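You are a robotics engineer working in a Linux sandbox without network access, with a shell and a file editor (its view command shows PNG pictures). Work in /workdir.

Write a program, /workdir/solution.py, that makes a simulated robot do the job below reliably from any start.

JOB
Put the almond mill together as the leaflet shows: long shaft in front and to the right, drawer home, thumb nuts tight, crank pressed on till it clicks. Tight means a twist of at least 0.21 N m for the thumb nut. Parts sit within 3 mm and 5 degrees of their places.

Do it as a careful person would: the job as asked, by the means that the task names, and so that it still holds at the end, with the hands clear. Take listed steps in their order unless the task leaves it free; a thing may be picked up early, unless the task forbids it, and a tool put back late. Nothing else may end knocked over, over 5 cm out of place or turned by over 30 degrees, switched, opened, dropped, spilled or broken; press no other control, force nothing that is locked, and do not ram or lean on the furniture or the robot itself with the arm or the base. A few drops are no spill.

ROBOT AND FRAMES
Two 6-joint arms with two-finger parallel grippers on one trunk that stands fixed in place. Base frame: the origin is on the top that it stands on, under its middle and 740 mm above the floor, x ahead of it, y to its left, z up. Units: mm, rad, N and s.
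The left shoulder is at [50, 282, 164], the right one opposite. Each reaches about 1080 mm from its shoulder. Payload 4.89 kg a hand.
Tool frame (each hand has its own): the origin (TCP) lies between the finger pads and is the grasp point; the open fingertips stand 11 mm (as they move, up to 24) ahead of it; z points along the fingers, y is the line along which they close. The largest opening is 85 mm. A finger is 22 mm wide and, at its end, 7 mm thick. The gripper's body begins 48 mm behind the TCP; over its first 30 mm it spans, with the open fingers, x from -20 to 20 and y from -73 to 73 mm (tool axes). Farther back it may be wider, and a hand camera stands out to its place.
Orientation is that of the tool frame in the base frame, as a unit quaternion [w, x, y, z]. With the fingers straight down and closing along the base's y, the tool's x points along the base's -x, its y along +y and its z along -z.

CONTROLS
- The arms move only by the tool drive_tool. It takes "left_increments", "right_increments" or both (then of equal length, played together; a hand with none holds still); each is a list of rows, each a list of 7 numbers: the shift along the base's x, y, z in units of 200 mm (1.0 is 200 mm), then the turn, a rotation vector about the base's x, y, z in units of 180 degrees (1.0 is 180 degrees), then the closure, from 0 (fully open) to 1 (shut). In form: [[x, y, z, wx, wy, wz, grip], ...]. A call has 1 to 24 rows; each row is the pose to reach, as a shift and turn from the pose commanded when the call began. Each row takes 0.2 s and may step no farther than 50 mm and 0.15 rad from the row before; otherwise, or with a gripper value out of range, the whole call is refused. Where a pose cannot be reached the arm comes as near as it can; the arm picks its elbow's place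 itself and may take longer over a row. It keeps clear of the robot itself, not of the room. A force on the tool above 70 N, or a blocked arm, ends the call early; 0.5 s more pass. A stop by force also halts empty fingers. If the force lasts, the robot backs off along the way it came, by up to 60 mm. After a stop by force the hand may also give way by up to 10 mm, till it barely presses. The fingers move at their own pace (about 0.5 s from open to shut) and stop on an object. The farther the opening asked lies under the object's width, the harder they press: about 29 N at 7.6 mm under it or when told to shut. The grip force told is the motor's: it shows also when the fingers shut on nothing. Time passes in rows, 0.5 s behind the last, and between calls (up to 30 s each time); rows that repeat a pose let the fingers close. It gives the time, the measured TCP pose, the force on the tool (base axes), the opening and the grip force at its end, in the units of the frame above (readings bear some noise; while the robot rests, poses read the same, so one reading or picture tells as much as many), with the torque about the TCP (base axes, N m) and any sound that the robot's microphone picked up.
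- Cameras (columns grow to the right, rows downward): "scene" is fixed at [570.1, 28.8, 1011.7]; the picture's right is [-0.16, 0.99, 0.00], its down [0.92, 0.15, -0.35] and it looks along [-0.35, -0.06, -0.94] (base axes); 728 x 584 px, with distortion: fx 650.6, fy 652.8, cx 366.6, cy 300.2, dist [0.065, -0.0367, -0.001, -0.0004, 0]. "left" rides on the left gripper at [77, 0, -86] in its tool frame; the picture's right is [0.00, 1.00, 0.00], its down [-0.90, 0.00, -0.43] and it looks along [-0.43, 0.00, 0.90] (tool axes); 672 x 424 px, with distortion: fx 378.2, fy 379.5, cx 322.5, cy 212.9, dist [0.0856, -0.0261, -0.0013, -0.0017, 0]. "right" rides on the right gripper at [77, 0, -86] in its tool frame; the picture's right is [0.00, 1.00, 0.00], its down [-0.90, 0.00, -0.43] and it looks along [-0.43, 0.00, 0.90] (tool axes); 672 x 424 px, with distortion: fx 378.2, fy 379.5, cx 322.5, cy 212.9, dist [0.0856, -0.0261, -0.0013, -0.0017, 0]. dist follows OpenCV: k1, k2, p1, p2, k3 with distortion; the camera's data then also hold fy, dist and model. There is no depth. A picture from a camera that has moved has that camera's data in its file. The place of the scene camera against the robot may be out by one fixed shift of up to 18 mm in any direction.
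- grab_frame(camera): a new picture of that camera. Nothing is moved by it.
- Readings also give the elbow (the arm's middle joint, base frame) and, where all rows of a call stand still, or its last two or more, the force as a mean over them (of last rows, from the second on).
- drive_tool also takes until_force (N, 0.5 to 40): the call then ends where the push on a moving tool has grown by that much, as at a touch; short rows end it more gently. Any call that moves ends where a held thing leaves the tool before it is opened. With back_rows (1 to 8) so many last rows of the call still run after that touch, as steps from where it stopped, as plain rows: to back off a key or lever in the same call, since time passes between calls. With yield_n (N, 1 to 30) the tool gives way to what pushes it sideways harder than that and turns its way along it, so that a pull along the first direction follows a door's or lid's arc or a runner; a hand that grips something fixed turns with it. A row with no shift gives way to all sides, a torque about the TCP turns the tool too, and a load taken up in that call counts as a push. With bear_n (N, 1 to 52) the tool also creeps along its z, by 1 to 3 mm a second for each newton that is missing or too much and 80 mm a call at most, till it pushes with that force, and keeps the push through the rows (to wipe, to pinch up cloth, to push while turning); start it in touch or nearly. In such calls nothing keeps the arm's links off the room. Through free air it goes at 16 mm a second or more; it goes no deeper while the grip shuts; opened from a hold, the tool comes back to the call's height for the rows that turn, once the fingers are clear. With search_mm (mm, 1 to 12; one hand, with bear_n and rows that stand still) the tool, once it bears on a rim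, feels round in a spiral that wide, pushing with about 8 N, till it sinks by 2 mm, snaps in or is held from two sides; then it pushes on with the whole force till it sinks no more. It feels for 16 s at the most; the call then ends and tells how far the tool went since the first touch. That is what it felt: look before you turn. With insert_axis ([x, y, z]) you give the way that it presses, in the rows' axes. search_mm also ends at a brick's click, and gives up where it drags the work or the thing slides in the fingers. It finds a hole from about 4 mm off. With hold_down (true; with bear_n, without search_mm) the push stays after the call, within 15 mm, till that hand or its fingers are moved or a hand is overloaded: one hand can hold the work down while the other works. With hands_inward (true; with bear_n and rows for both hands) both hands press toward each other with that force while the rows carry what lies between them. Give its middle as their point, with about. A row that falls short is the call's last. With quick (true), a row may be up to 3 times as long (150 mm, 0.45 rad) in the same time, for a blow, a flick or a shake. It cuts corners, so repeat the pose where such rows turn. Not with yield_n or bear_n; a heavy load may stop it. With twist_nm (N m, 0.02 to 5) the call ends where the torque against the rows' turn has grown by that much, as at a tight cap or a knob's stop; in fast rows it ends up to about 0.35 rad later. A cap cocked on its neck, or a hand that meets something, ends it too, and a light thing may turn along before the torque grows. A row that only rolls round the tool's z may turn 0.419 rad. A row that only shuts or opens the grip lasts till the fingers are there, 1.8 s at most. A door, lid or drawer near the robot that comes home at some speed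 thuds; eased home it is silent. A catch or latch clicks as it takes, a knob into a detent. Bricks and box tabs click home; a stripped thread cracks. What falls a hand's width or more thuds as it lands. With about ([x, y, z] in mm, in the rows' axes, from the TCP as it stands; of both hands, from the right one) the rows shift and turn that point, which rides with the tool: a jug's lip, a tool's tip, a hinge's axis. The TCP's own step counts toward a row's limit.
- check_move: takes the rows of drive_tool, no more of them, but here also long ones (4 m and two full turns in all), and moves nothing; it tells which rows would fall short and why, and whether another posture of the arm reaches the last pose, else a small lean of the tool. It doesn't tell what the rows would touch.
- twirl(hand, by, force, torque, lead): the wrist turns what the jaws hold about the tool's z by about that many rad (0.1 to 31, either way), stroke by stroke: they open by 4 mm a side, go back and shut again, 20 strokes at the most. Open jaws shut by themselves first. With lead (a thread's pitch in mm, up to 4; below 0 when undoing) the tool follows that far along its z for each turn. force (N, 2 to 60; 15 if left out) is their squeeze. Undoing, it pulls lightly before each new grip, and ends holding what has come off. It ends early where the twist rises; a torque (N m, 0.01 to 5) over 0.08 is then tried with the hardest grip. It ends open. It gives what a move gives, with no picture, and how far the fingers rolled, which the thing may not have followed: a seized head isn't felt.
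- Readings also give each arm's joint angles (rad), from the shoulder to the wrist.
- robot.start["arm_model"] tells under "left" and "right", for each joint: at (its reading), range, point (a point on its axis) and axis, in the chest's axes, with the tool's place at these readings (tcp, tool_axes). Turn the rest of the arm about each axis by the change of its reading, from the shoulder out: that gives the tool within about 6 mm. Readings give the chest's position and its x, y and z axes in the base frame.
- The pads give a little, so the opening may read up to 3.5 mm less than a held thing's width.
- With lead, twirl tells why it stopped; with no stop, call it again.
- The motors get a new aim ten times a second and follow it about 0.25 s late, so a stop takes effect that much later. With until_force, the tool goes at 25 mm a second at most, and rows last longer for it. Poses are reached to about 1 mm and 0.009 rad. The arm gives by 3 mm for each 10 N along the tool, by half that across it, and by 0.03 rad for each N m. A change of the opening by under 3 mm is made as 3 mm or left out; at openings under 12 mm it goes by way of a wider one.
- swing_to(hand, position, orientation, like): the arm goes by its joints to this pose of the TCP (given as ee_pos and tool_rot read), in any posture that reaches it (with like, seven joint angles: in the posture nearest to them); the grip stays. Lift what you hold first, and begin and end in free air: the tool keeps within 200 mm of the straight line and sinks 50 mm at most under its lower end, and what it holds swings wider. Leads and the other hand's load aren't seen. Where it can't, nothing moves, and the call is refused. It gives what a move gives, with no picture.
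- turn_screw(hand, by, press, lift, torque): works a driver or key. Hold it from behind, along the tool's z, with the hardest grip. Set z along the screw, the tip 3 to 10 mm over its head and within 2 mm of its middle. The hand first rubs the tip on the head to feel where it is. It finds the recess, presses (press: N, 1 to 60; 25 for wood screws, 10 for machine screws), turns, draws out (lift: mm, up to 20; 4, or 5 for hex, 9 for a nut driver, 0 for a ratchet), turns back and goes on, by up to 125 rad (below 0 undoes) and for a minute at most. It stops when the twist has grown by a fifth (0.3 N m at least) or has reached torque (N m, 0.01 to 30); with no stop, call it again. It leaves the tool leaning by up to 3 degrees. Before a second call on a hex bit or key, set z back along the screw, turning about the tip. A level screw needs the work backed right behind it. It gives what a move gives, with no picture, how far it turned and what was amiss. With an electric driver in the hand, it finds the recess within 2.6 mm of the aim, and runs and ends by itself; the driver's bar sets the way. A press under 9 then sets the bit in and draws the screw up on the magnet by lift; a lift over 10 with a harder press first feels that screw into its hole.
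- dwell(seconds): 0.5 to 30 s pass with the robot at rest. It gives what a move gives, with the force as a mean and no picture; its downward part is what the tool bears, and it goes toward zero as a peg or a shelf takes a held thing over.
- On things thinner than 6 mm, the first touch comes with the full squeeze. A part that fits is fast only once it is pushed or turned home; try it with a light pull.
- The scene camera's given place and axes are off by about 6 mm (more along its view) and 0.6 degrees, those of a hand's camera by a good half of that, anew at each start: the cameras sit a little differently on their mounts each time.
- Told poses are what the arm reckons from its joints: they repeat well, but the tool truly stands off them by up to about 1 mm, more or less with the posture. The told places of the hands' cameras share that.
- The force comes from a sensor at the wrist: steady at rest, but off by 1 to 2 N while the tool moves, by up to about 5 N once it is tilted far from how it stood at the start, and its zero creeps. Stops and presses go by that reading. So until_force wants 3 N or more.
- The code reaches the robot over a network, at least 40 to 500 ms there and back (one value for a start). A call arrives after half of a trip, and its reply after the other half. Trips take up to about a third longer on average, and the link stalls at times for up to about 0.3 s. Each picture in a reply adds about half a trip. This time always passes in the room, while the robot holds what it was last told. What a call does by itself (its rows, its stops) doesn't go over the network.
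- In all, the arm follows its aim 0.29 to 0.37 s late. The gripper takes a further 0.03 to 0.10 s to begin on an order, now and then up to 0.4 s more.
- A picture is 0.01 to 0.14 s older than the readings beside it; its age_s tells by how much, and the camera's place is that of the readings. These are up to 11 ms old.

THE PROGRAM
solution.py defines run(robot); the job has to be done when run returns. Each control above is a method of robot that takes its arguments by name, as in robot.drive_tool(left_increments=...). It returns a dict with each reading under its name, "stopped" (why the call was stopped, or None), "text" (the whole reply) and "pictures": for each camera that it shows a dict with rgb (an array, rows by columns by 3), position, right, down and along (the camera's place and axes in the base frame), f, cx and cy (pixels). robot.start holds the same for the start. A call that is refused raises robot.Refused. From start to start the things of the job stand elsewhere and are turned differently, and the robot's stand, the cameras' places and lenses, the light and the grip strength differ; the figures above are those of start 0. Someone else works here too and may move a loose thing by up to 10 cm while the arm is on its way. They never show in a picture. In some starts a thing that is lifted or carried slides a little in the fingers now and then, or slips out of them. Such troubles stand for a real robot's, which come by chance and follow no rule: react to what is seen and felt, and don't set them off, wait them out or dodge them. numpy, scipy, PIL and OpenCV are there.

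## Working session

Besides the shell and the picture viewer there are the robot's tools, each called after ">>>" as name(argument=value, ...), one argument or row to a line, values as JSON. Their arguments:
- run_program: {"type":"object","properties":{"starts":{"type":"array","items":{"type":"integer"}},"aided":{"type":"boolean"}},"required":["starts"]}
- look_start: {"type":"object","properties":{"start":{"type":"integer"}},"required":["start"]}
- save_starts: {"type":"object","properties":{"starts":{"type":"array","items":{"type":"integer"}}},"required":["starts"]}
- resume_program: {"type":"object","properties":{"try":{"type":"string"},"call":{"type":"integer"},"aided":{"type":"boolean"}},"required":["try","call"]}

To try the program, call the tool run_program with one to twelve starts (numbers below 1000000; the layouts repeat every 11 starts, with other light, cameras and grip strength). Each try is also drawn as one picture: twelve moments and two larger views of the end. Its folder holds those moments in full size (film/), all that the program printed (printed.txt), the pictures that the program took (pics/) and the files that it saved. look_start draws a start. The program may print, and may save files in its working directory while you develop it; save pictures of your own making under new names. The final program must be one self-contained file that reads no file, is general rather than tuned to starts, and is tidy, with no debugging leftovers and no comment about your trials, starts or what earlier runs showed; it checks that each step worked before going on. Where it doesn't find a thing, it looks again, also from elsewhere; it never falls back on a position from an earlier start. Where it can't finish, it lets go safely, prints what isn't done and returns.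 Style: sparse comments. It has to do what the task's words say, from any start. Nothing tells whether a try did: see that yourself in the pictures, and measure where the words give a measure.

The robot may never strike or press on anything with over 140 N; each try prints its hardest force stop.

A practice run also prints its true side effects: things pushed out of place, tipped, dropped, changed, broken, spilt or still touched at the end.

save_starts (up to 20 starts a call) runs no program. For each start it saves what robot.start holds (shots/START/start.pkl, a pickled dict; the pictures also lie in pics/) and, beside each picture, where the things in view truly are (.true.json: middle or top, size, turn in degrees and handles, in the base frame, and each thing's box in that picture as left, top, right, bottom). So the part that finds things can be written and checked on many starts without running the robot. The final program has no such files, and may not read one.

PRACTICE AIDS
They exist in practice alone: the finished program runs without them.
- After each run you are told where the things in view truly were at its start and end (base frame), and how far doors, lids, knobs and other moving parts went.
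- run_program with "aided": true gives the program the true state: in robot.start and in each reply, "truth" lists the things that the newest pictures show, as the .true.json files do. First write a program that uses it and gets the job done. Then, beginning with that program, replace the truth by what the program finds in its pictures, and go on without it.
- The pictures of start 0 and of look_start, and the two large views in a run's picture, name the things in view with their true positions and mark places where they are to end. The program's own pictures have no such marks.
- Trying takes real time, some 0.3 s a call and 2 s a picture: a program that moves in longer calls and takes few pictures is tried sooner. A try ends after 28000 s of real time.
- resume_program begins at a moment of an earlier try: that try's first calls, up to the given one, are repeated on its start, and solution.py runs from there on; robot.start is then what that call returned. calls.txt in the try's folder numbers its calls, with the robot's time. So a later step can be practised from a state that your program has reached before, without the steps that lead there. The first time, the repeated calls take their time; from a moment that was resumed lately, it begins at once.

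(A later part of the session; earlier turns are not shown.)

```bash
cd /workdir && sed -n 1,520p /tmp/final.py
```

```text
"""Puts the almond mill together: drawer, rollers, hopper, thumb nuts, crank, lid.

Parts are found by fitting their shapes to the pictures. Poses are 4x4 matrices in mm.
A part's own axes are those of the mill it ends up in: x to the right, y to the back, z up.
"""
from itertools import chain, combinations, islice, product

import cv2
import numpy as np
from scipy.ndimage import gaussian_filter, maximum_filter
from scipy.spatial import ConvexHull, cKDTree
from scipy.spatial.transform import Rotation

X, Y, Z = np.eye(3)
PI = np.pi
norm = np.linalg.norm


class Failed(Exception):
    """A step could not be done."""


# ---------------------------------------------------------------- geometry

def unit(v):
    return v / np.maximum(norm(v, axis=-1, keepdims=True), 1e-12)


def shift(p):
    T = np.eye(4)
    T[:3, 3] = p
    return T


def turn(rotvec):
    T = np.eye(4)
    T[:3, :3] = cv2.Rodrigues(np.array(rotvec, float))[0]
    return T


def yaws(count):
    return [turn(2 * PI * k / count * Z) for k in range(count)]


def frame(p, x, y, z):
    T = shift(p)
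    T[:3, :3] = Rotation.from_matrix(np.c_[x, y, z]).as_matrix()
    return T


def nudge(v):
    return shift(v[:3]) @ turn(v[3:6])


def inv(T):
    out = np.eye(4)
    out[:3, :3] = T[:3, :3].T
    out[:3, 3] = -T[:3, :3].T @ T[:3, 3]
    return out


def apply(T, points):
    return points @ T[:3, :3].T + T[:3, 3]


def rotvec(T):
    return Rotation.from_matrix(T[:3, :3]).as_rotvec()


def gap(A, B):
    """Distance and angle between two poses."""
    return norm(A[:3, 3] - B[:3, 3]), norm(rotvec(inv(A) @ B))


def blend(A, B, share):
    return shift(share * (B[:3, 3] - A[:3, 3])) @ A @ turn(share * rotvec(inv(A) @ B))


def aim(eye, target, up):
    """A camera's pose."""
    along = unit(np.subtract(target, eye))
    right = unit(np.cross(along, up))
    return frame(eye, right, np.cross(along, right), along)


def across(t):
    a = unit(np.cross(t, np.eye(3)[np.argmin(np.abs(t), axis=-1)]))
    return a, np.cross(t, a)


def ring(axis, count):
    u, v = across(np.array(axis, float))
    a = np.arange(count)[:, None] * 2 * PI / count
    return np.cos(a) * u + np.sin(a) * v, np.cos(a) * v - np.sin(a) * u


class Hull:
    """A convex solid."""

    def __init__(self, stuff, corners):
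        self.stuff, self.corners = stuff, np.array(corners, float)
        planes = ConvexHull(self.corners).equations
        self.planes = planes[np.unique(planes.round(5) + 0.0, axis=0, return_index=True)[1]]

    def distance(self, points):
        beyond = points @ self.planes[:, :3].T + self.planes[:, 3]
        outside = np.maximum(self.corners.min(0) - points, points - self.corners.max(0))
        deepest = beyond.max(-1)
        return np.where(deepest > 0, np.maximum(deepest, norm(np.maximum(outside, 0), axis=-1)), deepest)

    def edges(self, step):
        on = np.abs(self.corners @ self.planes[:, :3].T + self.planes[:, 3]) < 1e-4
        for i, j in combinations(range(len(self.corners)), 2):
            d = self.corners[j] - self.corners[i]
            n = int(norm(d) / step + 0.4)
            if n and (on[i] & on[j]).sum() > 1:
                yield self.corners[i] + np.outer((np.arange(n) + 0.5) / n, d), np.tile(unit(d), (n, 1))


class Rod:
    """A cylinder from a to b; rims names the ends whose edges are sharp."""

    def __init__(self, stuff, a, b, radius, rims=(0, 1)):
        self.stuff, self.radius, self.rims = stuff, radius, rims
        self.a, self.b = np.array(a, float), np.array(b, float)
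        self.axis, self.length = unit(self.b - self.a), norm(self.b - self.a)
        out = ring(self.axis, 24)[0]
        ends = [[*self.axis, -self.axis @ self.b], [*-self.axis, self.axis @ self.a]]
        self.planes = np.r_[np.c_[out, -out @ self.a - 0.992 * radius], ends]
        self.corners = np.r_[self.a + radius * out[::2], self.b + radius * out[::2]]

    def distance(self, points):
        h = (points - self.a) @ self.axis
        side = norm(points - self.a - h[..., None] * self.axis, axis=-1) - self.radius
        end = np.maximum(-h, h - self.length)
        return np.where((side > 0) & (end > 0), np.hypot(side, end), np.maximum(side, end))

    def edges(self, step):
        out, along = ring(self.axis, max(12, int(2 * PI * self.radius / step)))
        for k in self.rims:
            yield (self.a, self.b)[k] + self.radius * out, along

    def flanks(self, eye, step):
        w = eye - self.a
        w = w - (w @ self.axis) * self.axis
        c, w = min(self.radius / max(norm(w), 1e-6), 1), unit(w)
        n = max(2, int(1.5 * self.length / step))
        spine = self.a + np.outer((np.arange(n) + 1) / (n + 1), self.b - self.a)
        for k in (-1, 1):
            out = c * w + k * np.sqrt(1 - c * c) * np.cross(self.axis, w)
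            yield spine + self.radius * out, np.tile(self.axis, (n, 1))


def box(stuff, xs, ys, zs):
    return Hull(stuff, list(product(xs, ys, zs)))


def slab(stuff, xs, profile):
    return Hull(stuff, [(x, y, z) for x in xs for y, z in profile])


def joined(pairs):
    return [np.concatenate(column) for column in zip(*pairs)]


class Shape:
    """A union of solids, with the edges that show in a picture."""

    def __init__(self, solids, holes=(), step=4.0):
        self.solids, self.holes, self.step = solids, holes, step
        self.corners = np.concatenate([s.corners for s in solids])
        self.low, self.high = self.corners.min(0), self.corners.max(0)
        self.middle, self.radius = (self.low + self.high) / 2, norm(self.high - self.low) / 2
        self.centres = np.array([s.corners.mean(0) for s in solids])
        self.radii = np.array([norm(s.corners - c, axis=1).max() for s, c in zip(solids, self.centres)])
        self.sharp = None

    def distance(self, points):
        return np.min([s.distance(points) for s in self.solids], axis=0)

    def skin(self, step):
        """Points spread over the corners and edges."""
        return np.concatenate([self.corners] + [p for s in self.solids for p, _ in s.edges(step)])

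    def outline(self, eye):
        if self.sharp is None:
            points, along = joined(e for s in self.solids for e in s.edges(self.step))
            u, v = across(along)
            a = (np.arange(24)[:, None, None] + 0.37) * PI / 12
            solid = (self.distance(points + 0.4 * (np.cos(a) * u + np.sin(a) * v)) < 0).sum(0)
            keep = (np.abs(solid - 12) > 1) & (solid < 22)
            self.sharp = [(points[keep], along[keep])]
            for centre, axis, radius in self.holes:
                out, along = ring(axis, 14)
                self.sharp.append((centre + radius * out, along))
        flanks = [f for s in self.solids if isinstance(s, Rod) for f in s.flanks(eye, self.step)]
        return joined(self.sharp + flanks)

    def hides(self, eye, points, slack=0.25):
        """Which of the points a solid hides from the eye; a positive slack shrinks the solids."""
        hidden = np.zeros(len(points), bool)
        if not len(points):
            return hidden
        sight = unit(points.mean(0) - eye)
        cone = np.arccos(np.clip((unit(points - eye) @ sight).min(), -1, 1))
        away = self.centres - eye
        size = np.arcsin(np.minimum((self.radii + 3) / norm(away, axis=1), 1))
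        for k in np.flatnonzero((np.arccos(np.clip(unit(away) @ sight, -1, 1)) < cone + size) | (size > 1.5)):
            planes = self.solids[k].planes
            ahead = (points - eye) @ planes[:, :3].T
            t = -(planes[:, :3] @ eye + planes[:, 3] + slack) / np.where(ahead == 0, 1e-9, ahead)
            hidden |= np.maximum(np.where(ahead < 0, t, 0).max(1), 0) < np.minimum(np.where(ahead >= 0, t, 1).min(1), 1)
        return hidden

    def lowest(self, pose):
        return apply(pose, self.corners)[:, 2].min()

    def plan(self, pose, count):
        """Points seen from above: on each kind of stuff, and on the table just around the shape."""
        corners = apply(pose, self.corners)[:, :2]
        xy = np.random.default_rng(0).uniform(corners.min(0) - 12, corners.max(0) + 12, (4000, 2))
        tops = []
        for s in self.solids:
            planes = s.planes @ inv(pose)
            room = -(xy @ planes[:, :2].T + planes[:, 3]) / np.where(np.abs(planes[:, 2]) < 1e-6, 1e-6, planes[:, 2])
            rising = planes[:, 2] > -1e-6
            top = room[:, rising].min(1)
            tops.append(np.where(top > room[:, ~rising].max(1), top, -np.inf))
        top, stuff = np.max(tops, 0), np.array([s.stuff for s in self.solids])[np.argmax(tops, 0)]
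        on = np.isfinite(top)
        away = cKDTree(xy[on]).query(xy)[0]
        faces = {s.stuff: np.c_[xy, top - 2][on & (stuff == s.stuff)][:count] for s in self.solids}
        return faces, np.c_[xy, 0 * away][(away > 7) & (away < 14)][:count]


def nearness(points, things, limit):
    """How far points are from the nearest of these posed shapes, up to a limit."""
    room = np.zeros(points.shape[:-1]) + limit
    for shape, pose in things:
        local = apply(inv(pose), points)
        near = np.maximum(shape.low - local, local - shape.high).max(-1) < room
        if near.any():
            room[near] = np.minimum(room[near], shape.distance(local[near]))
    return room


def above(points, things):
    """How far points are from the table or a thing."""
    return nearness(points, things, points[..., 2])


# ---------------------------------------------------------------- the things

FLOOR, WALL_TOP, SLOT_Y, SHAFT_Z, STUD_X, STUD_TOP = 8.0, 124.7, 23.0, 98.1, 68.0, 146.0
PLATE, HOPPER_HEIGHT, NUT_HEIGHT, SHAFT_END = 3.0, 56.0, 16.6, 103.6
KNOB = Shape([Rod('brass', (0, -52, 24), (0, -60, 24), 4.3, ()), Rod('brass', (0, -60, 24), (0, -72, 24), 8.3, ())])
LONG_END = Shape([Rod('steel', 64 * X, SHAFT_END * X, 3.8, (1,))], step=3)


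def mill_shape():
    solids = [box('red', (-60, 60), (-96.8, 59.8), (0, FLOOR)), box('red', (-43.1, 43.1), (52.2, 56), (FLOOR, 68.8))]
    for s in (-1, 1):
        wall = (s * 43.1, s * 54.9)
        middle = [(k * y, z) for k in (-1, 1) for y, z in ((17.9, 94.1), (17.9, 123.2), (16.4, WALL_TOP))]
        solids += [box('red', wall, (-55.7, 55.7), (FLOOR, 94.1)), slab('red', wall, middle),
                   box('red', (s * 54.9, s * 80.9), (-11.9, 11.9), (114, WALL_TOP)),
                   Rod('steel', (s * STUD_X, 0, WALL_TOP), (s * STUD_X, 0, STUD_TOP), 3.05, (0,))]
        for k, tab in ((-1, -80.2), (1, 42.6)):
            horn = ((28, 94.1), (55.7, 94.1), (40.1, WALL_TOP), (29.5, WALL_TOP), (28, 123.2))
            solids += [slab('red', wall, [(k * y, z) for y, z in horn]),
                       box('red', (s * 60, s * 82.1), (tab - 11.8, tab + 11.8), (0, 3.7)),
                       Rod('steel', (s * 72.1, tab, 3.7), (s * 72.1, tab, 7.1), 4.9, (1,))]
    return Shape(solids, step=5)


def drawer_shape():
    solids = [box('wood', (-37.2, 37.2), (-48.4, 48.4), (0, 4.5)), *KNOB.solids]
    for s in (-1, 1):
        solids += [box('wood', (-40.8, 40.8), (s * 48.4, s * 51.8), (0, 41.4)),
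                   box('wood', (s * 37.2, s * 40.8), (-48.4, 48.4), (0, 41.4))]
    return Shape(solids)


def roller_shape(end):
    return Shape([Rod('stone', -24.9 * X, 24.9 * X, 22),
                  Rod('steel', -41.7 * X, -24.9 * X, 7, (0,)), Rod('steel', 24.9 * X, 41.7 * X, 7, (1,)),
                  Rod('steel', -57.8 * X, -41.7 * X, 3.8, (0,)), Rod('steel', 41.7 * X, end * X, 3.8, (1,))], step=3)


def hopper_shape():
    funnel = [(i * x, j * y, z) for i in (-1, 1) for j in (-1, 1) for x, y, z in ((16.5, 16.5, PLATE), (28.1, 45.1, 41.8))]
    solids = [box('steel', (-81.1, 81.1), (-30.1, 30.1), (0, PLATE)), Hull('steel', funnel)]
    for s in (-1, 1):
        solids += [box('steel', (s * 25, s * 28.1), (-45.1, 45.1), (41.8, 55.8)),
                   box('steel', (-25, 25), (s * 42, s * 45.1), (41.8, 55.8))]
    return Shape(solids, [((s * STUD_X, 0, PLATE), Z, 3.8) for s in (-1, 1)])


def nut_shape():
    return Shape([Rod('brass', 6.3 * Z, NUT_HEIGHT * Z, 13.6), Rod('brass', 0 * Z, 6.3 * Z, 6.8, (0,))],
                 [(height * Z, Z, 3.05) for height in (0, NUT_HEIGHT)], step=3)


def crank_shape():
    """Origin at the socket's mouth, the arm along y."""
    return Shape([Rod('steel', 0 * X, 21.2 * X, 9), box('steel', (15.6, 20.6), (0, 66.6), (-6.5, 6.5)),
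                  Rod('black', (26, 60.3, 0), (59, 60.3, 0), 8.3, (1,))], [(0 * X, X, 4.6)], step=3)


def lid_shape():
    return Shape([box('wood', (-30.2, 30.2), (-47.2, 47.2), (6, 11.6)), box('wood', (-24, 24), (-41, 41), (0, 6)),
                  Rod('brass', 11.6 * Z, 18 * Z, 5.2, ()), Rod('brass', 18 * Z, 34 * Z, 9.2, ())])


class Rest:
    """A way in which a shape lies on the table, tipped about its x; it looks the same after a turn by period."""

    def __init__(self, shape, period=2 * PI, tip=0.0, clear=0.0):
        self.pose, self.period = shift((clear - shape.lowest(turn(tip * X))) * Z) @ turn(tip * X), period
        self.faces, self.around = shape.plan(self.pose, 48)


class Kind:
    """A sort of thing: its shape, and its rests with the usual one first."""

    def __init__(self, shape, *rests):
        self.shape, self.points = shape, shape.skin(15)
        self.rests = [Rest(shape, *rest) for rest in rests or [()]]


def leaflet_kind():
    """Only its foot stands out, as the wall behind has the same colour; so its face is given some extra room."""
    kind = Kind(Shape([slab('paper', (-210, 210), ((-96, 0), (96, 0), (52, 280), (42, 280), (-96, 35)))], step=12))
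    row = np.linspace(-198, 198, 17)
    inside = [(x, -88) for x in row] + list(product((-198, 198), range(-88, -50, 8)))
    outside = [(x, -108) for x in row] + list(product((-226, 226), range(-96, -58, 8)))
    kind.rests[0].faces = {'paper': np.array([(x, y, 1.8 * (y + 96)) for x, y in inside])}
    kind.rests[0].around = np.array([(x, y, 0.0) for x, y in outside])
    return kind


NUT = Kind(nut_shape(), (0,), (0, PI), (2 * PI, 0.73), (2 * PI, PI / 2))
KINDS = {
    'mill': Kind(mill_shape()),
    'drawer': Kind(drawer_shape()),
    'long roller': Kind(roller_shape(SHAFT_END)),
    'short roller': Kind(roller_shape(57.8), (PI, 0, 8), (PI,)),
    'roller rest': Kind(Shape([box('wood', (-45, 45), (-80, 80), (0, 7.5))], step=5), (PI,)),
    'hopper': Kind(hopper_shape(), (PI,)),
    'lid': Kind(lid_shape(), (PI,)),
    'crank': Kind(crank_shape(), (), (2 * PI, PI)),
    'first nut': NUT,
    'second nut': NUT,
    'leaflet': leaflet_kind(),
}
POST = [(Shape([Rod('robot', 0 * Z, 52 * Z, 51), Rod('robot', 52 * Z, 86 * Z, 45),
                box('robot', (-120, 71), (-29, 29), (86, 104))]), np.eye(4)),
        (Shape([Rod('robot', (-2, 0, 100), (-155, 0, 780), 18)]), np.eye(4)),
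        (Shape([box('robot', (-190, -60), (-50, 50), (780, 920))]), np.eye(4))]


# ---------------------------------------------------------------- the arms

INWARD = {'left': -1, 'right': 1}
JOINT_LOW = np.array([-2.96, -1.65, 0.04, -1.15, -2.96, -3.05])
JOINT_HIGH = np.array([2.96, 1.95, 2.86, 4.76, 2.96, 3.05])
UPPER_ARM, FOREARM, SIDE_STEP, WRIST, HAND = 425.0, 392.0, 134.0, 100.0, 242.0
OPEN = 85.0
DOWN = turn(PI * Y)
CAMERA = frame((77, 0, -86), Y, (-0.903, 0, -0.43), (-0.43, 0, 0.903))


def shoulder(hand):
    return np.array([60.0, -420.0 * INWARD[hand], 164.0])


def links(hand, joints):
    """For rows of six joint angles: the arm's links as (from, to, radius), and the tool poses."""
    s, q = INWARD[hand], np.atleast_2d(joints)[:, :, None]
    ahead = np.cos(q[:, 0]) * X + s * np.sin(q[:, 0]) * Y
    side = s * np.cross(Z, ahead)
    base = shoulder(hand) + 0 * ahead
    elbow = base + UPPER_ARM * (np.sin(q[:, 1]) * ahead + np.cos(q[:, 1]) * Z)
    fore = q[:, 1] + q[:, 2]
    wrist1 = elbow + FOREARM * (np.sin(fore) * ahead + np.cos(fore) * Z) + 7 * side
    wrist2 = wrist1 + (SIDE_STEP - 7) * side
    pitch = fore - q[:, 3]
    neck = np.cos(pitch) * ahead - np.sin(pitch) * Z
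    wrist3 = wrist2 + WRIST * neck
    z = np.cos(q[:, 4]) * side - np.sin(q[:, 4]) * (np.sin(pitch) * ahead + np.cos(pitch) * Z)
    x = -np.cos(q[:, 5]) * neck - s * np.sin(q[:, 5]) * np.cross(z, neck)
    tools = np.tile(np.eye(4), (len(q), 1, 1))
    tools[:, :3] = np.stack([x, np.cross(z, x), z, wrist3 + HAND * z], -1)
    return [(base - 164 * Z, base - 140 * Z, 76), (base - 140 * Z, base + 20 * Z, 64), (base, base + 152 * side, 62),
            (base + 138 * side, elbow + 138 * side, 46), (elbow, elbow + 152 * side, 62), (elbow + 7 * side, wrist1, 42),
            (wrist1 - 20 * side, wrist2, 43), (wrist2 - 20 * neck, wrist3, 43), (wrist3 - 20 * z, wrist3 + 135 * z, 42)], tools


def tool_at(hand, joints):
    return links(hand, joints)[1][0]


def arm_shape(hand, joints):
    rods = []
    for k, (a, b, radius) in enumerate(links(hand, joints)[0]):
        end = 0.8 * radius * unit(b[0] - a[0])
        rods.append(Rod('robot', a[0] - end * (k > 1), b[0] + end * (0 < k < 8), radius - 1))
    return Shape(rods)


def reach(hand, tool):
    """The joint angles for a tool pose, elbow up and wrist unflipped; None if out of range."""
    s, z = INWARD[hand], tool[:3, 2]
    w = tool[:3, 3] - HAND * z - shoulder(hand)
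    square = w[0] ** 2 + w[1] ** 2 - SIDE_STEP ** 2
    if square < 50 ** 2:
        return None
    out = np.sqrt(square)
    pan = (np.arctan2(w[1], w[0]) - np.arctan2(s * SIDE_STEP, out) + PI) % (2 * PI) - PI
    c, n = np.cos(pan), np.sin(pan)
    bend = np.arccos(np.clip(s * (c * z[1] - n * z[0]), -1, 1))
    pitch = np.arctan2(-c * z[0] - n * z[1], -z[2])
    neck = np.array([c * np.cos(pitch), n * np.cos(pitch), -np.sin(pitch)])
    u, v = out - WRIST * np.cos(pitch), w[2] + WRIST * np.sin(pitch)
    cosine = (u * u + v * v - UPPER_ARM ** 2 - FOREARM ** 2) / (2 * UPPER_ARM * FOREARM)
    if abs(cosine) > 1:
        return None
    elbow = np.arccos(cosine)
    lift = np.arctan2(u, v) - np.arctan2(FOREARM * np.sin(elbow), UPPER_ARM + FOREARM * cosine)
    roll = s * np.arctan2(tool[:3, 1] @ neck, -tool[:3, 0] @ neck)
    q = np.array([s * pan, lift, elbow, (lift + elbow - pitch - JOINT_LOW[3]) % (2 * PI) + JOINT_LOW[3], bend, roll])
    return q if within_range(q) else None


def within_range(q):
    return np.all(q > JOINT_LOW + 0.03) and np.all(q < JOINT_HIGH - 0.03) and 0.3 < q[4] < PI - 0.3


def fingertip(width):
    """How far the fingertips stand ahead of the TCP; they advance as they close."""
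    return 11.3 + 0.94 * (np.sqrt(57.15 ** 2 - (width / 2 - 5) ** 2) - 43.1)


def pads(width):
    tip = fingertip(width)
    face = ((11, tip - 37.3), (11, tip - 3.2), (8, tip))
    return [Hull('robot', [(k * x, s * (width / 2 + y), z) for k in (-1, 1) for x, z in face for y in (0, 6.4)]) for s in (-1, 1)]


OPEN_PADS = Shape(pads(OPEN + 0.8), step=2)


class Gripper:
    """The fingers, their linkage and the camera at one opening, in the tool frame."""
    made = {}

    def __init__(self, width):
        tip, half = fingertip(width), width / 2
        solids = pads(width)
        for s in (-1, 1):
            def profile(*points):
                return [(s * (half + y), tip + z) for y, z in points]
            knuckle = (s * (62 + 0.08 * width), -62 - 0.3 * width)
            solids += [slab('robot', (-7.6, 7.6), profile((6, -7), (11, -7), (12.8, -12), (12.8, -37), (1, -37))),
                       slab('robot', (-7.6, 7.6), profile((1, -37), (14, -37), (26, -47), (1, -52))),
                       slab('robot', (-13.5, 13.5), profile((22, -45), (28, -46), (32, -52)) + [knuckle, (s * 30, -90)]),
                       slab('robot', (-19.5, 19.5), profile((2, -41), (13, -41), (15, -48)) + [(s * 19, -82), (s * 6, -82)])]
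        self.fingers = Shape(solids)
        self.whole = Shape(solids + [
            Rod('robot', -142 * Z, -68 * Z, 38), box('robot', (-20, 20), (-38, 38), (-70, -52)),
            box('robot', (-54, -30), (-19, 19), (-150, -82)), Rod('robot', (35, 0, -140), (80, 0, -100), 8),
            Hull('robot', apply(CAMERA, np.array(list(product((-15, 15), (-15, 15), (-27, 3))), float)))])
        self.points = self.whole.skin(10)

    @classmethod
    def at(cls, width):
        key = int(round(min(max(width, 0), OPEN)))
        if key not in cls.made:
            cls.made[key] = cls(float(key))
        return cls.made[key]


def link_distance(link, points):
    a, b, radius = link
    d = (b - a)[:, None]
    share = np.clip(((points - a[:, None]) * d).sum(-1) / (d * d).sum(-1), 0, 1)
    return norm(points - a[:, None] - share[..., None] * d, axis=-1) - radius


def link_balls(arm):
    points, radii = [], []
    for a, b, radius in arm:
        n = int(norm(b[0] - a[0]) / radius) + 2
        points.append(a[:, None] + np.linspace(0, 1, n)[:, None] * (b - a)[:, None])
        radii += [radius] * n
    return np.concatenate(points, 1), np.array(radii)


# ---------------------------------------------------------------- vision

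CELL = 3.0
AREA = ((-60, 420), (-400, 400))
ALIKE = {stuff: group for group in (('red',), ('wood', 'brass'), ('steel', 'stone', 'black', 'paper')) for stuff in group}


def ramp(value, low, high):
    return np.clip((value - low) / (high - low), 0, 1)


def lookup(image, pixels, how=cv2.INTER_LINEAR, border=cv2.BORDER_CONSTANT):
    pixels = pixels.astype(np.float32)
    return cv2.remap(image, pixels[..., 0], pixels[..., 1], how, borderMode=border)


class View:
    """One picture, its camera, and the parts of the robot that may block it."""

    def __init__(self, picture, blockers, mount=np.eye(4)):
        self.rgb = np.asarray(picture['rgb'])
        self.focal = np.array([picture['f'], picture.get('fy', picture['f'])])
```

```bash
cd /workdir && sed -n 520,1000p /tmp/final.py
```

```text
        self.focal = np.array([picture['f'], picture.get('fy', picture['f'])])
        self.centre = np.array([picture['cx'], picture['cy']])
        self.lens = np.array(picture.get('dist', np.zeros(5)), float)
        self.told = frame(picture['position'], picture['right'], picture['down'], picture['along'])
        self.camera = self.told @ mount
        self.blockers = [(s, pose) for s, pose in blockers if s.distance(apply(inv(pose), self.told[None, :3, 3]))[0] > 10]
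        self.smooth = cv2.GaussianBlur(self.rgb.astype(np.float32), (0, 0), 0.7)
        g = np.log(self.smooth + 20)
        self.tones = np.dstack([g.mean(2), 2 * (g[..., 0] - g[..., 2]), 2 * (g[..., 0] - g[..., 1])])
        self.stuff = None

    def pixel(self, points):
        """Pixels of points given in the camera's frame."""
        xy = np.clip(points[..., :2] / np.maximum(points[..., 2:], 1), -2, 2)
        x, y = xy[..., 0], xy[..., 1]
        r = np.minimum(x * x + y * y, 2)
        k1, k2, p1, p2, k3 = self.lens
        d = 1 + r * (k1 + r * (k2 + r * k3))
        bent = [x * d + 2 * p1 * x * y + p2 * (r + 2 * x * x), y * d + p1 * (r + 2 * y * y) + 2 * p2 * x * y]
        return np.stack(bent, -1) * self.focal + self.centre

    def project(self, points):
        return self.pixel(apply(inv(self.camera), points))

    def inside(self, pixels):
        return np.all((pixels > 3) & (pixels < np.array(self.rgb.shape[1::-1]) - 4), axis=-1)

    def cover(self, things, stuffs=None):
        """A mask of the pixels that these things cover, or their solids of some stuffs."""
        mask = np.zeros(self.rgb.shape[:2], np.uint8)
        for shape, pose in things:
            corners = apply(inv(self.camera) @ pose, shape.corners)
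            pixels, first = self.pixel(corners).round().astype(np.int32), 0
            for solid in shape.solids:
                own = slice(first, first + len(solid.corners))
                ahead, first = pixels[own][corners[own, 2] > 15], own.stop
                if len(ahead) > 2 and (stuffs is None or solid.stuff in stuffs):
                    cv2.fillConvexPoly(mask, cv2.convexHull(ahead), 1)
        return mask

    def unblocked(self, things):
        return 1 - cv2.dilate(self.cover(self.blockers + things), np.ones((3, 3), np.uint8)).astype(np.float32)

    def stuffs(self):
        """How much each pixel looks like each material, judged against the colour of the table."""
        if self.stuff is None:
            g = np.log(self.smooth + 6)
            spots = self.project(np.array(list(product(range(-20, 360, 8), range(-400, 400, 8), [0])), float))
            u, v = spots[self.inside(spots)].astype(int).T
            table = g[v, u][self.unblocked([])[v, u] > 0]
            table = table if len(table) > 20 else g.reshape(-1, 3)
            blue = table[:, 2] - table[:, 0]
            g = g - np.median(table[blue >= np.percentile(blue, 65)], axis=0)
            light, warm, yellow = g.mean(2), g[..., 0] - g[..., 2], g[..., 1] - g[..., 2]
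            grain = np.sqrt(cv2.GaussianBlur((light - cv2.GaussianBlur(light, (0, 0), 2)) ** 2, (0, 0), 2.5))
            red = ramp(warm - 2 * np.maximum(yellow, 0.12), 0.05, 0.25)
            grey = ramp(warm, 0.04, 0.12) * ramp(warm, 0.5, 0.35)
            self.stuff = {'red': red,
                          'wood': ramp(yellow, 0.24, 0.36) * ramp(yellow, 0.95, 0.7) * (1 - red),
                          'brass': ramp(yellow, 0.55, 0.8),
                          'steel': grey * ramp(light, -1.3, -0.8),
                          'stone': grey * ramp(grain, 0.03, 0.055),
                          'black': ramp(warm, 0.5, 0.35) * ramp(light, -0.45, -0.8),
                          'paper': ramp(warm, 0.1, 0.2) * ramp(yellow, 0.35, 0.25) * ramp(light, -0.7, -0.3)}
        return self.stuff

    def edges_near(self, pixels, normals, span):
        """Offset along each normal, and strength, of the likeliest edge within span pixels."""
        steps = np.arange(-span - 1, span + 1.01, 0.5)
        line = pixels[:, None] + steps[:, None] * normals[:, None]
        along = normals[:, None, ::-1] * (1, -1)
        profile = np.mean([lookup(self.tones, line + k * along, cv2.INTER_CUBIC, cv2.BORDER_REPLICATE)
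                           for k in (-1.5, 0, 1.5)], axis=0)
        slope = norm(profile[:, 2:] - profile[:, :-2], axis=2)
        before, here, after, steps = slope[:, :-2], slope[:, 1:-1], slope[:, 2:], steps[2:-2]
        peak = (here >= before) & (here > after)
        best = np.arange(len(pixels)), np.argmax(peak * np.sqrt(here) * np.exp(-(steps / span) ** 2), axis=1)
        fine = 0.25 * (before - after)[best] / np.minimum((before - 2 * here + after)[best], -1e-6)
        return (steps[best[1]] + fine) * peak[best], (here * peak)[best]

    def snap(self, pixels, normals, weight, span):
        """The shift of up to span pixels that lays an outline best on the picture's edges."""
        shifts = np.array(list(product(np.arange(-span, span + 1), repeat=2)))
        some = slice(None, None, len(pixels) // 150 + 1)
        spots, normals = pixels[some, None] + shifts, normals[some, None]
        slope = norm(lookup(self.tones, spots + normals) - lookup(self.tones, spots - normals), axis=2)
        score = weight[some] @ (slope / (slope + 0.15))
        return shifts[np.argmax(score * np.exp(-0.1 * (shifts ** 2).sum(1) / span ** 2))]

    def shows(self, shape, pose, things):
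        match = self.match(shape, self.camera, pose, self.blockers + things, 2)
        return match is not None and len(match[0]) > 24

    def match(self, shape, camera, pose, others, span):
        """Pairs the visible outline of a shape with edges: points, normals, pixels found, weights."""
        eye = apply(inv(pose), camera[:3, 3])
        points, along = shape.outline(eye)
        seen = inv(camera) @ pose
        keep = self.inside(self.pixel(apply(seen, points))) & (apply(seen, points)[:, 2] > 20)
        points, along = points[keep], along[keep]
        keep = ~shape.hides(eye, points)
        for other, where in others:
            T = inv(where) @ pose
            keep[keep] = ~other.hides(apply(T, eye), apply(T, points[keep]), slack=-1.0)
        points, along = points[keep], along[keep]
        if len(points) < 8:
            return None
        pixels = self.pixel(apply(seen, points))
        tangents = self.pixel(apply(seen, points + 0.1 * along)) - pixels
        normals = unit(tangents)[:, ::-1] * (-1, 1)
        length = norm(tangents, axis=1)
        weight = ramp(length, 0, 0.5 * length.max())
        if span > 4:
            pixels = pixels + self.snap(pixels, normals, weight, span)
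        offset, strength = self.edges_near(pixels, normals, min(span, 4))
        return points, normals, pixels + offset[:, None] * normals, weight * ramp(strength, 0.015, 0.1)


def align(sights, spread, spans=(9, 5, 3, 2), start=None):
    """Fits parameters x, each within about its spread of 0, so that shapes lie on the pictures' edges.

    A sight is (view, shape, poses, others), where poses(x) gives the poses of camera and shape.
    Returns x and, for each sight, how many outline points are in view and how many lie on an edge.
    """
    spread = np.array(spread, float)
    x = np.zeros(len(spread)) if start is None else np.array(start, float)
    for span in spans:
        found = [view.match(shape, *poses(x), others, span) for view, shape, poses, others in sights]
        if not any(found):
            return x, np.zeros((len(sights), 2))

        def misses(x):
            out = []
            for (view, _, poses, _), m in zip(sights, found):
                if m:
                    camera, pose = poses(x)
                    out.append(((view.pixel(apply(inv(camera) @ pose, m[0])) - m[2]) * m[1]).sum(1))
            return np.concatenate(out)

        weight = np.concatenate([m[3] * min(1, 80 / len(m[3])) for m in found if m])
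        miss = misses(x)
        slope = np.array([(misses(x + 1e-3 * step) - miss) * 1e3 for step in np.diag(spread)]).T
        change = np.zeros(len(x))
        for _ in range(10):
            w = weight / (1 + ((miss + slope @ change) / (0.25 * span)) ** 2)
            change = -np.linalg.solve(slope.T @ (slope * w[:, None]) + np.eye(len(x)), slope.T @ (w * miss) + x / spread)
        x = x + change * spread
    close = np.abs(miss + slope @ change) < 1.0
    counts, at = [], 0
    for m in found:
        n = len(m[3]) if m else 0
        counts.append((n, (close[at:at + n] * ramp(m[3], 0, 0.4)).sum() if m else 0))
        at += n
    return x, np.array(counts, float)


SLACK = 0.6
RESTING, TUMBLED = (15, 15, 0.01, 1e-4, 1e-4, 0.3), (6, 6, 6, 0.3, 0.3, 0.3)


def fit(shape, guess, views, things, spread=RESTING, spans=(9, 5, 3, 2), axes=np.eye(4), slack=0.0, pivot=None):
    """Refines a pose, with its spread given along the axes of some frame; each camera may be off by some slack.

    Returns the pose and the share of its visible outline that lies on edges.
    """
    about = axes.copy()
    about[:3, 3] = apply(guess, shape.middle) if pivot is None else pivot
    rest = inv(about) @ guess

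    def poses(k):
        return lambda x: (views[k].camera @ shift((*x[6 + 2 * k:8 + 2 * k], 0) if slack else 0), about @ nudge(x) @ rest)

    sights = [(view, shape, poses(k), view.blockers + things) for k, view in enumerate(views)]
    x, counts = align(sights, np.r_[spread, [slack] * (2 * len(views) if slack else 0)], spans)
    return about @ nudge(x) @ rest, counts[:, 1].sum() / (counts[:, 0].sum() + 8)


def follow(shape, pose, pinch, view, things, before):
    """A held part's pose and its support, which was higher before if the part has slid or swung about the pinch."""
    def moved(move, spread=(3, 0.4, 3, 0.02, 0.08, 0.02), spans=(18, 9, 5, 3, 2, 2)):
        new, support = fit(shape, pinch @ move @ inv(pinch) @ pose, [view], things, spread, spans, pinch, pivot=pinch[:3, 3])
        return support - np.dot(gap(pinch, new @ inv(pose) @ pinch), (0.015, 0.2)), new, support

    best = moved(np.eye(4), (0.5, 0.5, 0.5, 0.01, 0.02, 0.01), (5, 3, 2, 2))
    slides = [shift(far * pinch[2, :3] * (-1, 0, -1)) for far in range(0, 12, 3)]
    swings = [turn(angle * Y) for angle in np.radians(range(-70, 71, 10))]
    for share, moves in ((0.9, slides), (0.8, swings)):
        if best[2] < share * before:
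            best = max([best, *map(moved, moves)], key=lambda f: f[0])
    return best[1:]


def colour_search(rest, views, things, area, count):
    """The likeliest poses of a thing in one of its rests by its colours alone, with their scores."""
    extent = norm(rest.around, axis=1).max()
    cell = CELL * (3 if extent > 200 else 1)
    pad = int(extent / cell) + 3
    xs, ys = (np.arange(low - pad * cell, high + pad * cell, cell) for low, high in area)
    grid = np.stack(np.meshgrid(xs, ys, [0], indexing='ij'), -1)[:, :, 0]
    masks = [v.unblocked(things) for v in views]
    stacks = [np.dstack([m * v.stuffs()[s] for s in rest.faces] + [m]) for v, m in zip(views, masks)]
    planes = {}

    def plane(height):
        level = round(height / (2 * cell))
        if level not in planes:
            total = sum(lookup(s, v.project(grid + level * 2 * cell * Z)) for v, s in zip(views, stacks))
            planes[level] = np.moveaxis(total[..., :-1] / (total[..., -1:] + 0.3), -1, 0).copy()
        return planes[level]

    def mean(points, channel, yaw):
        total = 0
        for x, y, z in apply(turn(yaw * Z), points):
            i, j = pad + round(x / cell), pad + round(y / cell)
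            total = total + plane(z)[channel, i:i + len(xs) - 2 * pad, j:j + len(ys) - 2 * pad]
        return total / len(points)

    def rate(yaw):
        main, *others = (mean(points, channel, yaw) for channel, points in enumerate(rest.faces.values()))
        return (main - 0.6 * mean(rest.around, 0, yaw)) * (0.4 + 0.6 * others[0] if others else 1)

    angles = np.arange(0, max(rest.period - 0.01, 0.01), PI / 24)
    score = np.array([rate(yaw) for yaw in angles])
    peaks = np.argwhere((score == maximum_filter(score, 5, mode=('wrap', 'nearest', 'nearest'))) & (score > 0.1))
    peaks = sorted(map(tuple, peaks), key=lambda p: -score[p])[:count]
    return [(shift((xs[pad + i], ys[pad + j], 0)) @ turn(angles[k] * Z) @ rest.pose, score[k, i, j]) for k, i, j in peaks]


def search(shape, rest, views, things, area):
    """The best pose of a thing in one of its rests, and its edge support."""
    best, support, score = None, 0, 0
    for guess, colour in colour_search(rest, views, things, area, 5):
        if colour > max(0.7 * score, 0.2):
            pose, share = fit(shape, guess, views, things, slack=SLACK)
            if colour * share > score * support:
                best, support, score = pose, share, colour
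    return best, support


class Silhouettes:
    """Lays a thing's silhouette on the pixels that have its colours and belong to no known thing."""

    def __init__(self, kind, views, things):
        self.shape, self.views, self.things, self.gains = kind.shape, views, things, []
        for view in views:
            like = [view.stuffs()[stuff] * (1 - view.cover(things, ALIKE[stuff])) for stuff in kind.rests[0].faces]
            gain = 2 * np.max(like, axis=0) - 1
            self.gains.append(view.unblocked([]) * np.where(gain < 0, 0.3 + 0.7 * view.unblocked(things), 1) * gain)

    def gain(self, pose):
        return sum(gain[view.cover([(self.shape, pose)]) > 0].sum() for view, gain in zip(self.views, self.gains))

    def centred(self, middle, rotation):
        return shift(middle) @ rotation @ shift(-self.shape.middle)

    def climb(self, pose, sizes, freedoms=range(6)):
        best = self.gain(pose)
        for size, k, sign in product(sizes, freedoms, (1, -1)):
            step = sign * size * np.eye(6)[k] * np.repeat((self.shape.radius / 2, 1), 3)
            while True:
                trial = self.centred(apply(pose, self.shape.middle) + step[:3], turn(step[3:]) @ turn(rotvec(pose)))
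                if (score := self.gain(trial)) <= best:
                    break
                pose, best = trial, score
        return pose

    def best(self, poses, count):
        return sorted(poses, key=lambda pose: -self.gain(pose))[:count]

    def middles(self, area, count):
        """The places, on the table or on other things, where the colours stand out most."""
        cell = self.shape.radius / 5
        grid = np.stack(np.meshgrid(*(np.arange(low, high, cell) for low, high in (*area, (cell, 230))), indexing='ij'), -1)
        total = sum(lookup(gain, view.project(grid.reshape(len(grid), -1, 3))) for view, gain in zip(self.views, self.gains))
        total = np.maximum(total.reshape(grid.shape[:3]), 0) ** 2
        total = gaussian_filter(total, 1.3) - gaussian_filter(total, 5)
        peaks = (total == maximum_filter(total, 5)) & (total > 0.05)
        places = grid[peaks][np.argsort(-total[peaks])]
        return places[np.abs(above(places, self.things)) < self.shape.radius][:count]


def search_mill(views):
    """The mill is too tall and hollow for a view from above, so it is found by its silhouette."""
    kind, level = KINDS['mill'], (0, 1, 5)
    shades = Silhouettes(kind, views, [])
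    rough = [shades.climb(shades.centred(apply(pose, kind.shape.middle), yaw), (0.17,), level)
             for pose, _ in colour_search(kind.rests[0], views, [], AREA, 1) for yaw in yaws(12)]
    fits = [fit(kind.shape, shades.climb(pose, (0.1, 0.05, 0.025), level), views, []) for pose in shades.best(rough, 3)]
    return max(fits, key=lambda f: f[1], default=(None, 0))


def search_fallen(kind, views, things, area, guesses):
    """The best pose of a thing that may lie any way up and on other things, and its edge support."""
    found = [search(kind.shape, rest, views, things, area) for rest in kind.rests]
    if max(support for _, support in found) < 0.75:
        shades = Silhouettes(kind, views, things)
        ways = [yaw @ turn(tilt * axis) for yaw in yaws(12) for axis in (X, Y) for tilt in np.arange(-2, 3) * PI / 4]
        middles = [*shades.middles(area, 3), *(apply(guess, kind.shape.middle) for guess in guesses)]
        poses = [shades.centred(middle, way) for middle in middles for way in ways]
        for count, sizes in ((30, (0.3,)), (12, (0.2, 0.1))):
            poses = [shades.climb(pose, sizes) for pose in shades.best(poses, count)]

        def settle(guess, *wide):
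            pose, support = fit(kind.shape, guess, views, things, TUMBLED, (*wide, 9, 5, 4, 3, 2, 2), slack=SLACK)
            lies = -4 < above(apply(pose, kind.points), things).min() < 8 and shades.gain(pose) > 0
            return (pose, 0.85 * support) if lies else (None, 0)

        found += [settle(guess) for guess in poses + guesses + [pose for pose, _ in found if pose is not None]]
        found += [settle(guess, 20, 14) for guess in guesses]
        best = max(found, key=lambda f: f[1])[0]
        found += [] if best is None else [settle(best @ turn(PI * Z))]
    return max(found, key=lambda f: f[1])


def search_leaflet(mill, views):
    """The leaflet stands behind the mill and faces the same way."""
    area = [(c - 200, c + 200) for c in apply(mill, 280 * Y)[:2]]
    found = colour_search(KINDS['leaflet'].rests[0], views, [(KINDS['mill'].shape, mill)], area, 20)
    return next((pose for pose, score in found if score > 0.4 and gap(pose, mill)[1] < 0.5), None)


def long_shaft(roller, views, things):
    """The support for a long shaft at the right end of a roller, by its colour and its edges."""
    if above(apply(roller, LONG_END.corners), things).min() < -3:
        return 0
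    spine, steel = apply(roller, np.outer(np.linspace(68, SHAFT_END - 4, 12), X)), []
    for view in views:
        pixels = view.project(spine)
        seen = view.inside(pixels)
        for shape, pose in view.blockers + things:
            seen &= ~shape.hides(apply(inv(pose), view.camera[:3, 3]), apply(inv(pose), spine), -1)
        steel.extend(lookup(cv2.blur(view.stuffs()['steel'], (5, 5)), pixels[None])[0, seen])
    edges = fit(LONG_END, roller, views, things, (1.5, 1.5, 0.7, 1e-4, 1e-4, 0.03), (4, 3, 2), slack=SLACK)[1]
    return np.sqrt(edges * sum(steel) / (len(steel) + 2))


def brass_knob(drawer, views, _):
    """The support for a knob at the front end of the drawer."""
    masks = [view.cover([(KNOB, drawer)]) * view.unblocked([]) for view in views]
    return 2 * max((view.stuffs()['brass'] * mask).sum() / (mask.sum() + 20) for view, mask in zip(views, masks))


def calibrate(views, tool, mill):
    """A hand camera's true mount and the mill's pose, from pictures of the mill; tool is the pose at the last one."""
    def poses(view):
        return lambda x: (view.told @ nudge(x[:6]), mill @ nudge(x[6:]))

    sights = [(view, KINDS['mill'].shape, poses(view), view.blockers) for view in views]
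    spread = (2.5, 2.5, 5, 0.006, 0.006, 0.006, 10, 10, 0.1, 1e-4, 1e-4, 0.1)
    x = align(sights, spread, (20, 12, 8, 6, 4, 3, 2, 2))[0]
    mount, last = nudge(x[:6]), views[-1]
    offset = align([(last, OPEN_PADS, lambda d: (last.told @ shift(d) @ mount, tool), [])], (1, 1, 1), (8, 5, 3, 2))[0]
    return shift(offset) @ mount, mill @ nudge(x[6:])


# ---------------------------------------------------------------- moving

ROOM = np.array([[-280.0, -760.0, -2.5], [570.0, 760.0, 1500.0]])
KERBS = [(Shape([box('unseen', (-300, 600), (s * 520, s * 800), (0, 140)),
                 box('unseen', (130, 600), (s * 440, s * 800), (0, 60)),
                 box('unseen', (330, 600), (s * 440, s * 800), (0, 290))]), np.eye(4)) for s in (-1, 1)]
COLLARS = [(Shape([Rod('unseen', 28 * Z, 88 * Z, 100)]), shift(shoulder(side) * (1, 1, 0))) for side in INWARD]
LEVERS = np.array([500.0, 500.0, 420.0, 260.0, 260.0, 100.0])
MARGIN, ARM_MARGIN, HUB = 14.0, 22.0, 69.0
ROW_MM, ROW_RAD, ROWS = 40.0, 0.12, 24
GUARDED = 'the arm keeps clear of the robot'


class NoWay(Failed):
    """The arm cannot get there."""


class Lost(Failed):
    """A part is nowhere to be seen."""


def between(a, b, step):
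    return np.linspace(a, b, int(np.abs(b - a) @ LEVERS / step) + 2)


def carried(width, part=None, hold=None):
    """Points on the gripper and its load, in the tool frame."""
    points = Gripper.at(width).points
    return np.r_[points, apply(hold, KINDS[part].points)] if part else points


class Space:
    """What one arm has to keep clear of: the room, the things, itself and the idle arm."""

    def __init__(self, side, things, idle_joints):
        self.side = side
        self.idle, tools = links(next(s for s in INWARD if s != side), idle_joints)
        self.things = things + POST + KERBS + [(Gripper.at(OPEN).whole, tools[0])]

    def clearances(self, joints, points, more=()):
        """For each row of joint angles, how near the arm and these points of the tool come to things, and to the arms.

        The links are known less well than the tool, so their distances count for less.
        """
        arm, tools = links(self.side, joints)
        balls, radii = link_balls(arm[3:])
        tips = points @ tools[:, :3, :3].transpose(0, 2, 1) + tools[:, None, :3, 3]
        spots, sizes = np.concatenate([balls, tips], 1), np.r_[radii, np.zeros(len(points))]
        limit = np.minimum(np.minimum(spots - ROOM[0], ROOM[1] - spots).min(2), sizes + 3 * MARGIN)
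        room = nearness(spots, [*self.things, *more], limit)
        upper, flange, tool = (part.min(1) for part in np.split(room - sizes, [len(link_balls(arm[3:8])[1]), len(radii)], 1))
        wrist, wrist_radii = link_balls(arm[6:])
        arms = [(link_distance(link, balls) - radii).min(1) for link in self.idle]
        arms += [(link_distance(link, wrist) - wrist_radii).min(1) - 11 for link in arm[:3]]
        arms += [link_distance(link, tips[:, ::4]).min(1) for link in arm[:6]]
        arms += [link_distance(link, tips[:, ::4]).min(1) - 8 for link in self.idle]
        arms += [norm(tips - hub[:, None], axis=2).min(1) - HUB for hub, _, _ in arm[2:4]]
        things = [np.maximum(upper - 18, upper / 3 - 3), flange - 6, tool, nearness(tips, COLLARS, 3 * MARGIN).min(1)]
        return np.array([np.min(things, 0), np.min(arms, 0) - ARM_MARGIN])

    def room(self, tools, points, more=()):
        """The least clearance over these tool poses; -inf where one is out of reach or the wrist would wind round."""
        joints = [reach(self.side, tool) for tool in tools]
        if any(q is None for q in joints) or np.abs(np.diff(joints, axis=0)).max(initial=0) > 2:
            return -np.inf
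        return self.clearances(np.array(joints), points, more).min()


class Hand:
    """One arm: its readings, its camera's mount, and the part it holds with that part's pose in the tool frame."""

    def __init__(self, side):
        self.side, self.closure, self.mount = side, 0.0, np.eye(4)
        self.part = self.hold = self.span = self.support = None

    def read(self, reply):
        self.tool = shift(reply[self.side + '_ee_pos'])
        self.tool[:3, :3] = Rotation.from_quat(np.roll(reply[self.side + '_tool_rot'], -1)).as_matrix()
        self.joints = np.delete(np.array(reply[self.side + '_joint angles'], float), 2)
        self.width = float(reply[self.side + '_gripper_width'])
        self.force = np.array(reply[self.side + '_contact_force'], float)
        self.torque = np.array(reply[self.side + '_wrist_torque'], float)

    def mirrored(self, point):
        """A point given for the left side, on this hand's side."""
        return np.array(point, float) * (1, -INWARD[self.side], 1)

    def rows(self, poses):
        """The argument that takes the tool through these poses."""
        moves = [np.r_[(pose - self.tool)[:3, 3] / 200, rotvec(pose @ inv(self.tool)) / PI, self.closure] for pose in poses]
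        return {self.side + '_increments': np.array(moves).tolist()}

    def parked(self, park):
        return shift(self.mirrored(park)) @ DOWN

    def body(self, own_view=False):
        gripper = Gripper.at(self.width)
        return [(arm_shape(self.side, self.joints), np.eye(4)), (gripper.fingers if own_view else gripper.whole, self.tool)]


class Cell:
    """The robot among the things it knows of."""

    def __init__(self, robot):
        self.robot, self.poses, self.done = robot, {}, []
        self.hands = [Hand(side) for side in INWARD]
        self.unseen = [(Shape([box('unseen', (250, 700), (-350, 350), (0, 270))]), np.eye(4))]
        self.tried, self.retreat, self.origin = [], None, None
        self.note(robot.start)

    def note(self, reply):
        for hand in self.hands:
            hand.read(reply)
            if hand.part:
                self.poses[hand.part] = hand.tool @ hand.hold
        return reply

    def other(self, hand):
        return self.hands[hand is self.hands[0]]

    def things(self, *but):
        return [(KINDS[name].shape, pose) for name, pose in self.poses.items() if name not in but]

    def space(self, hand, *but):
        return Space(hand.side, self.things(hand.part, *but) + self.unseen, self.other(hand).joints)
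```

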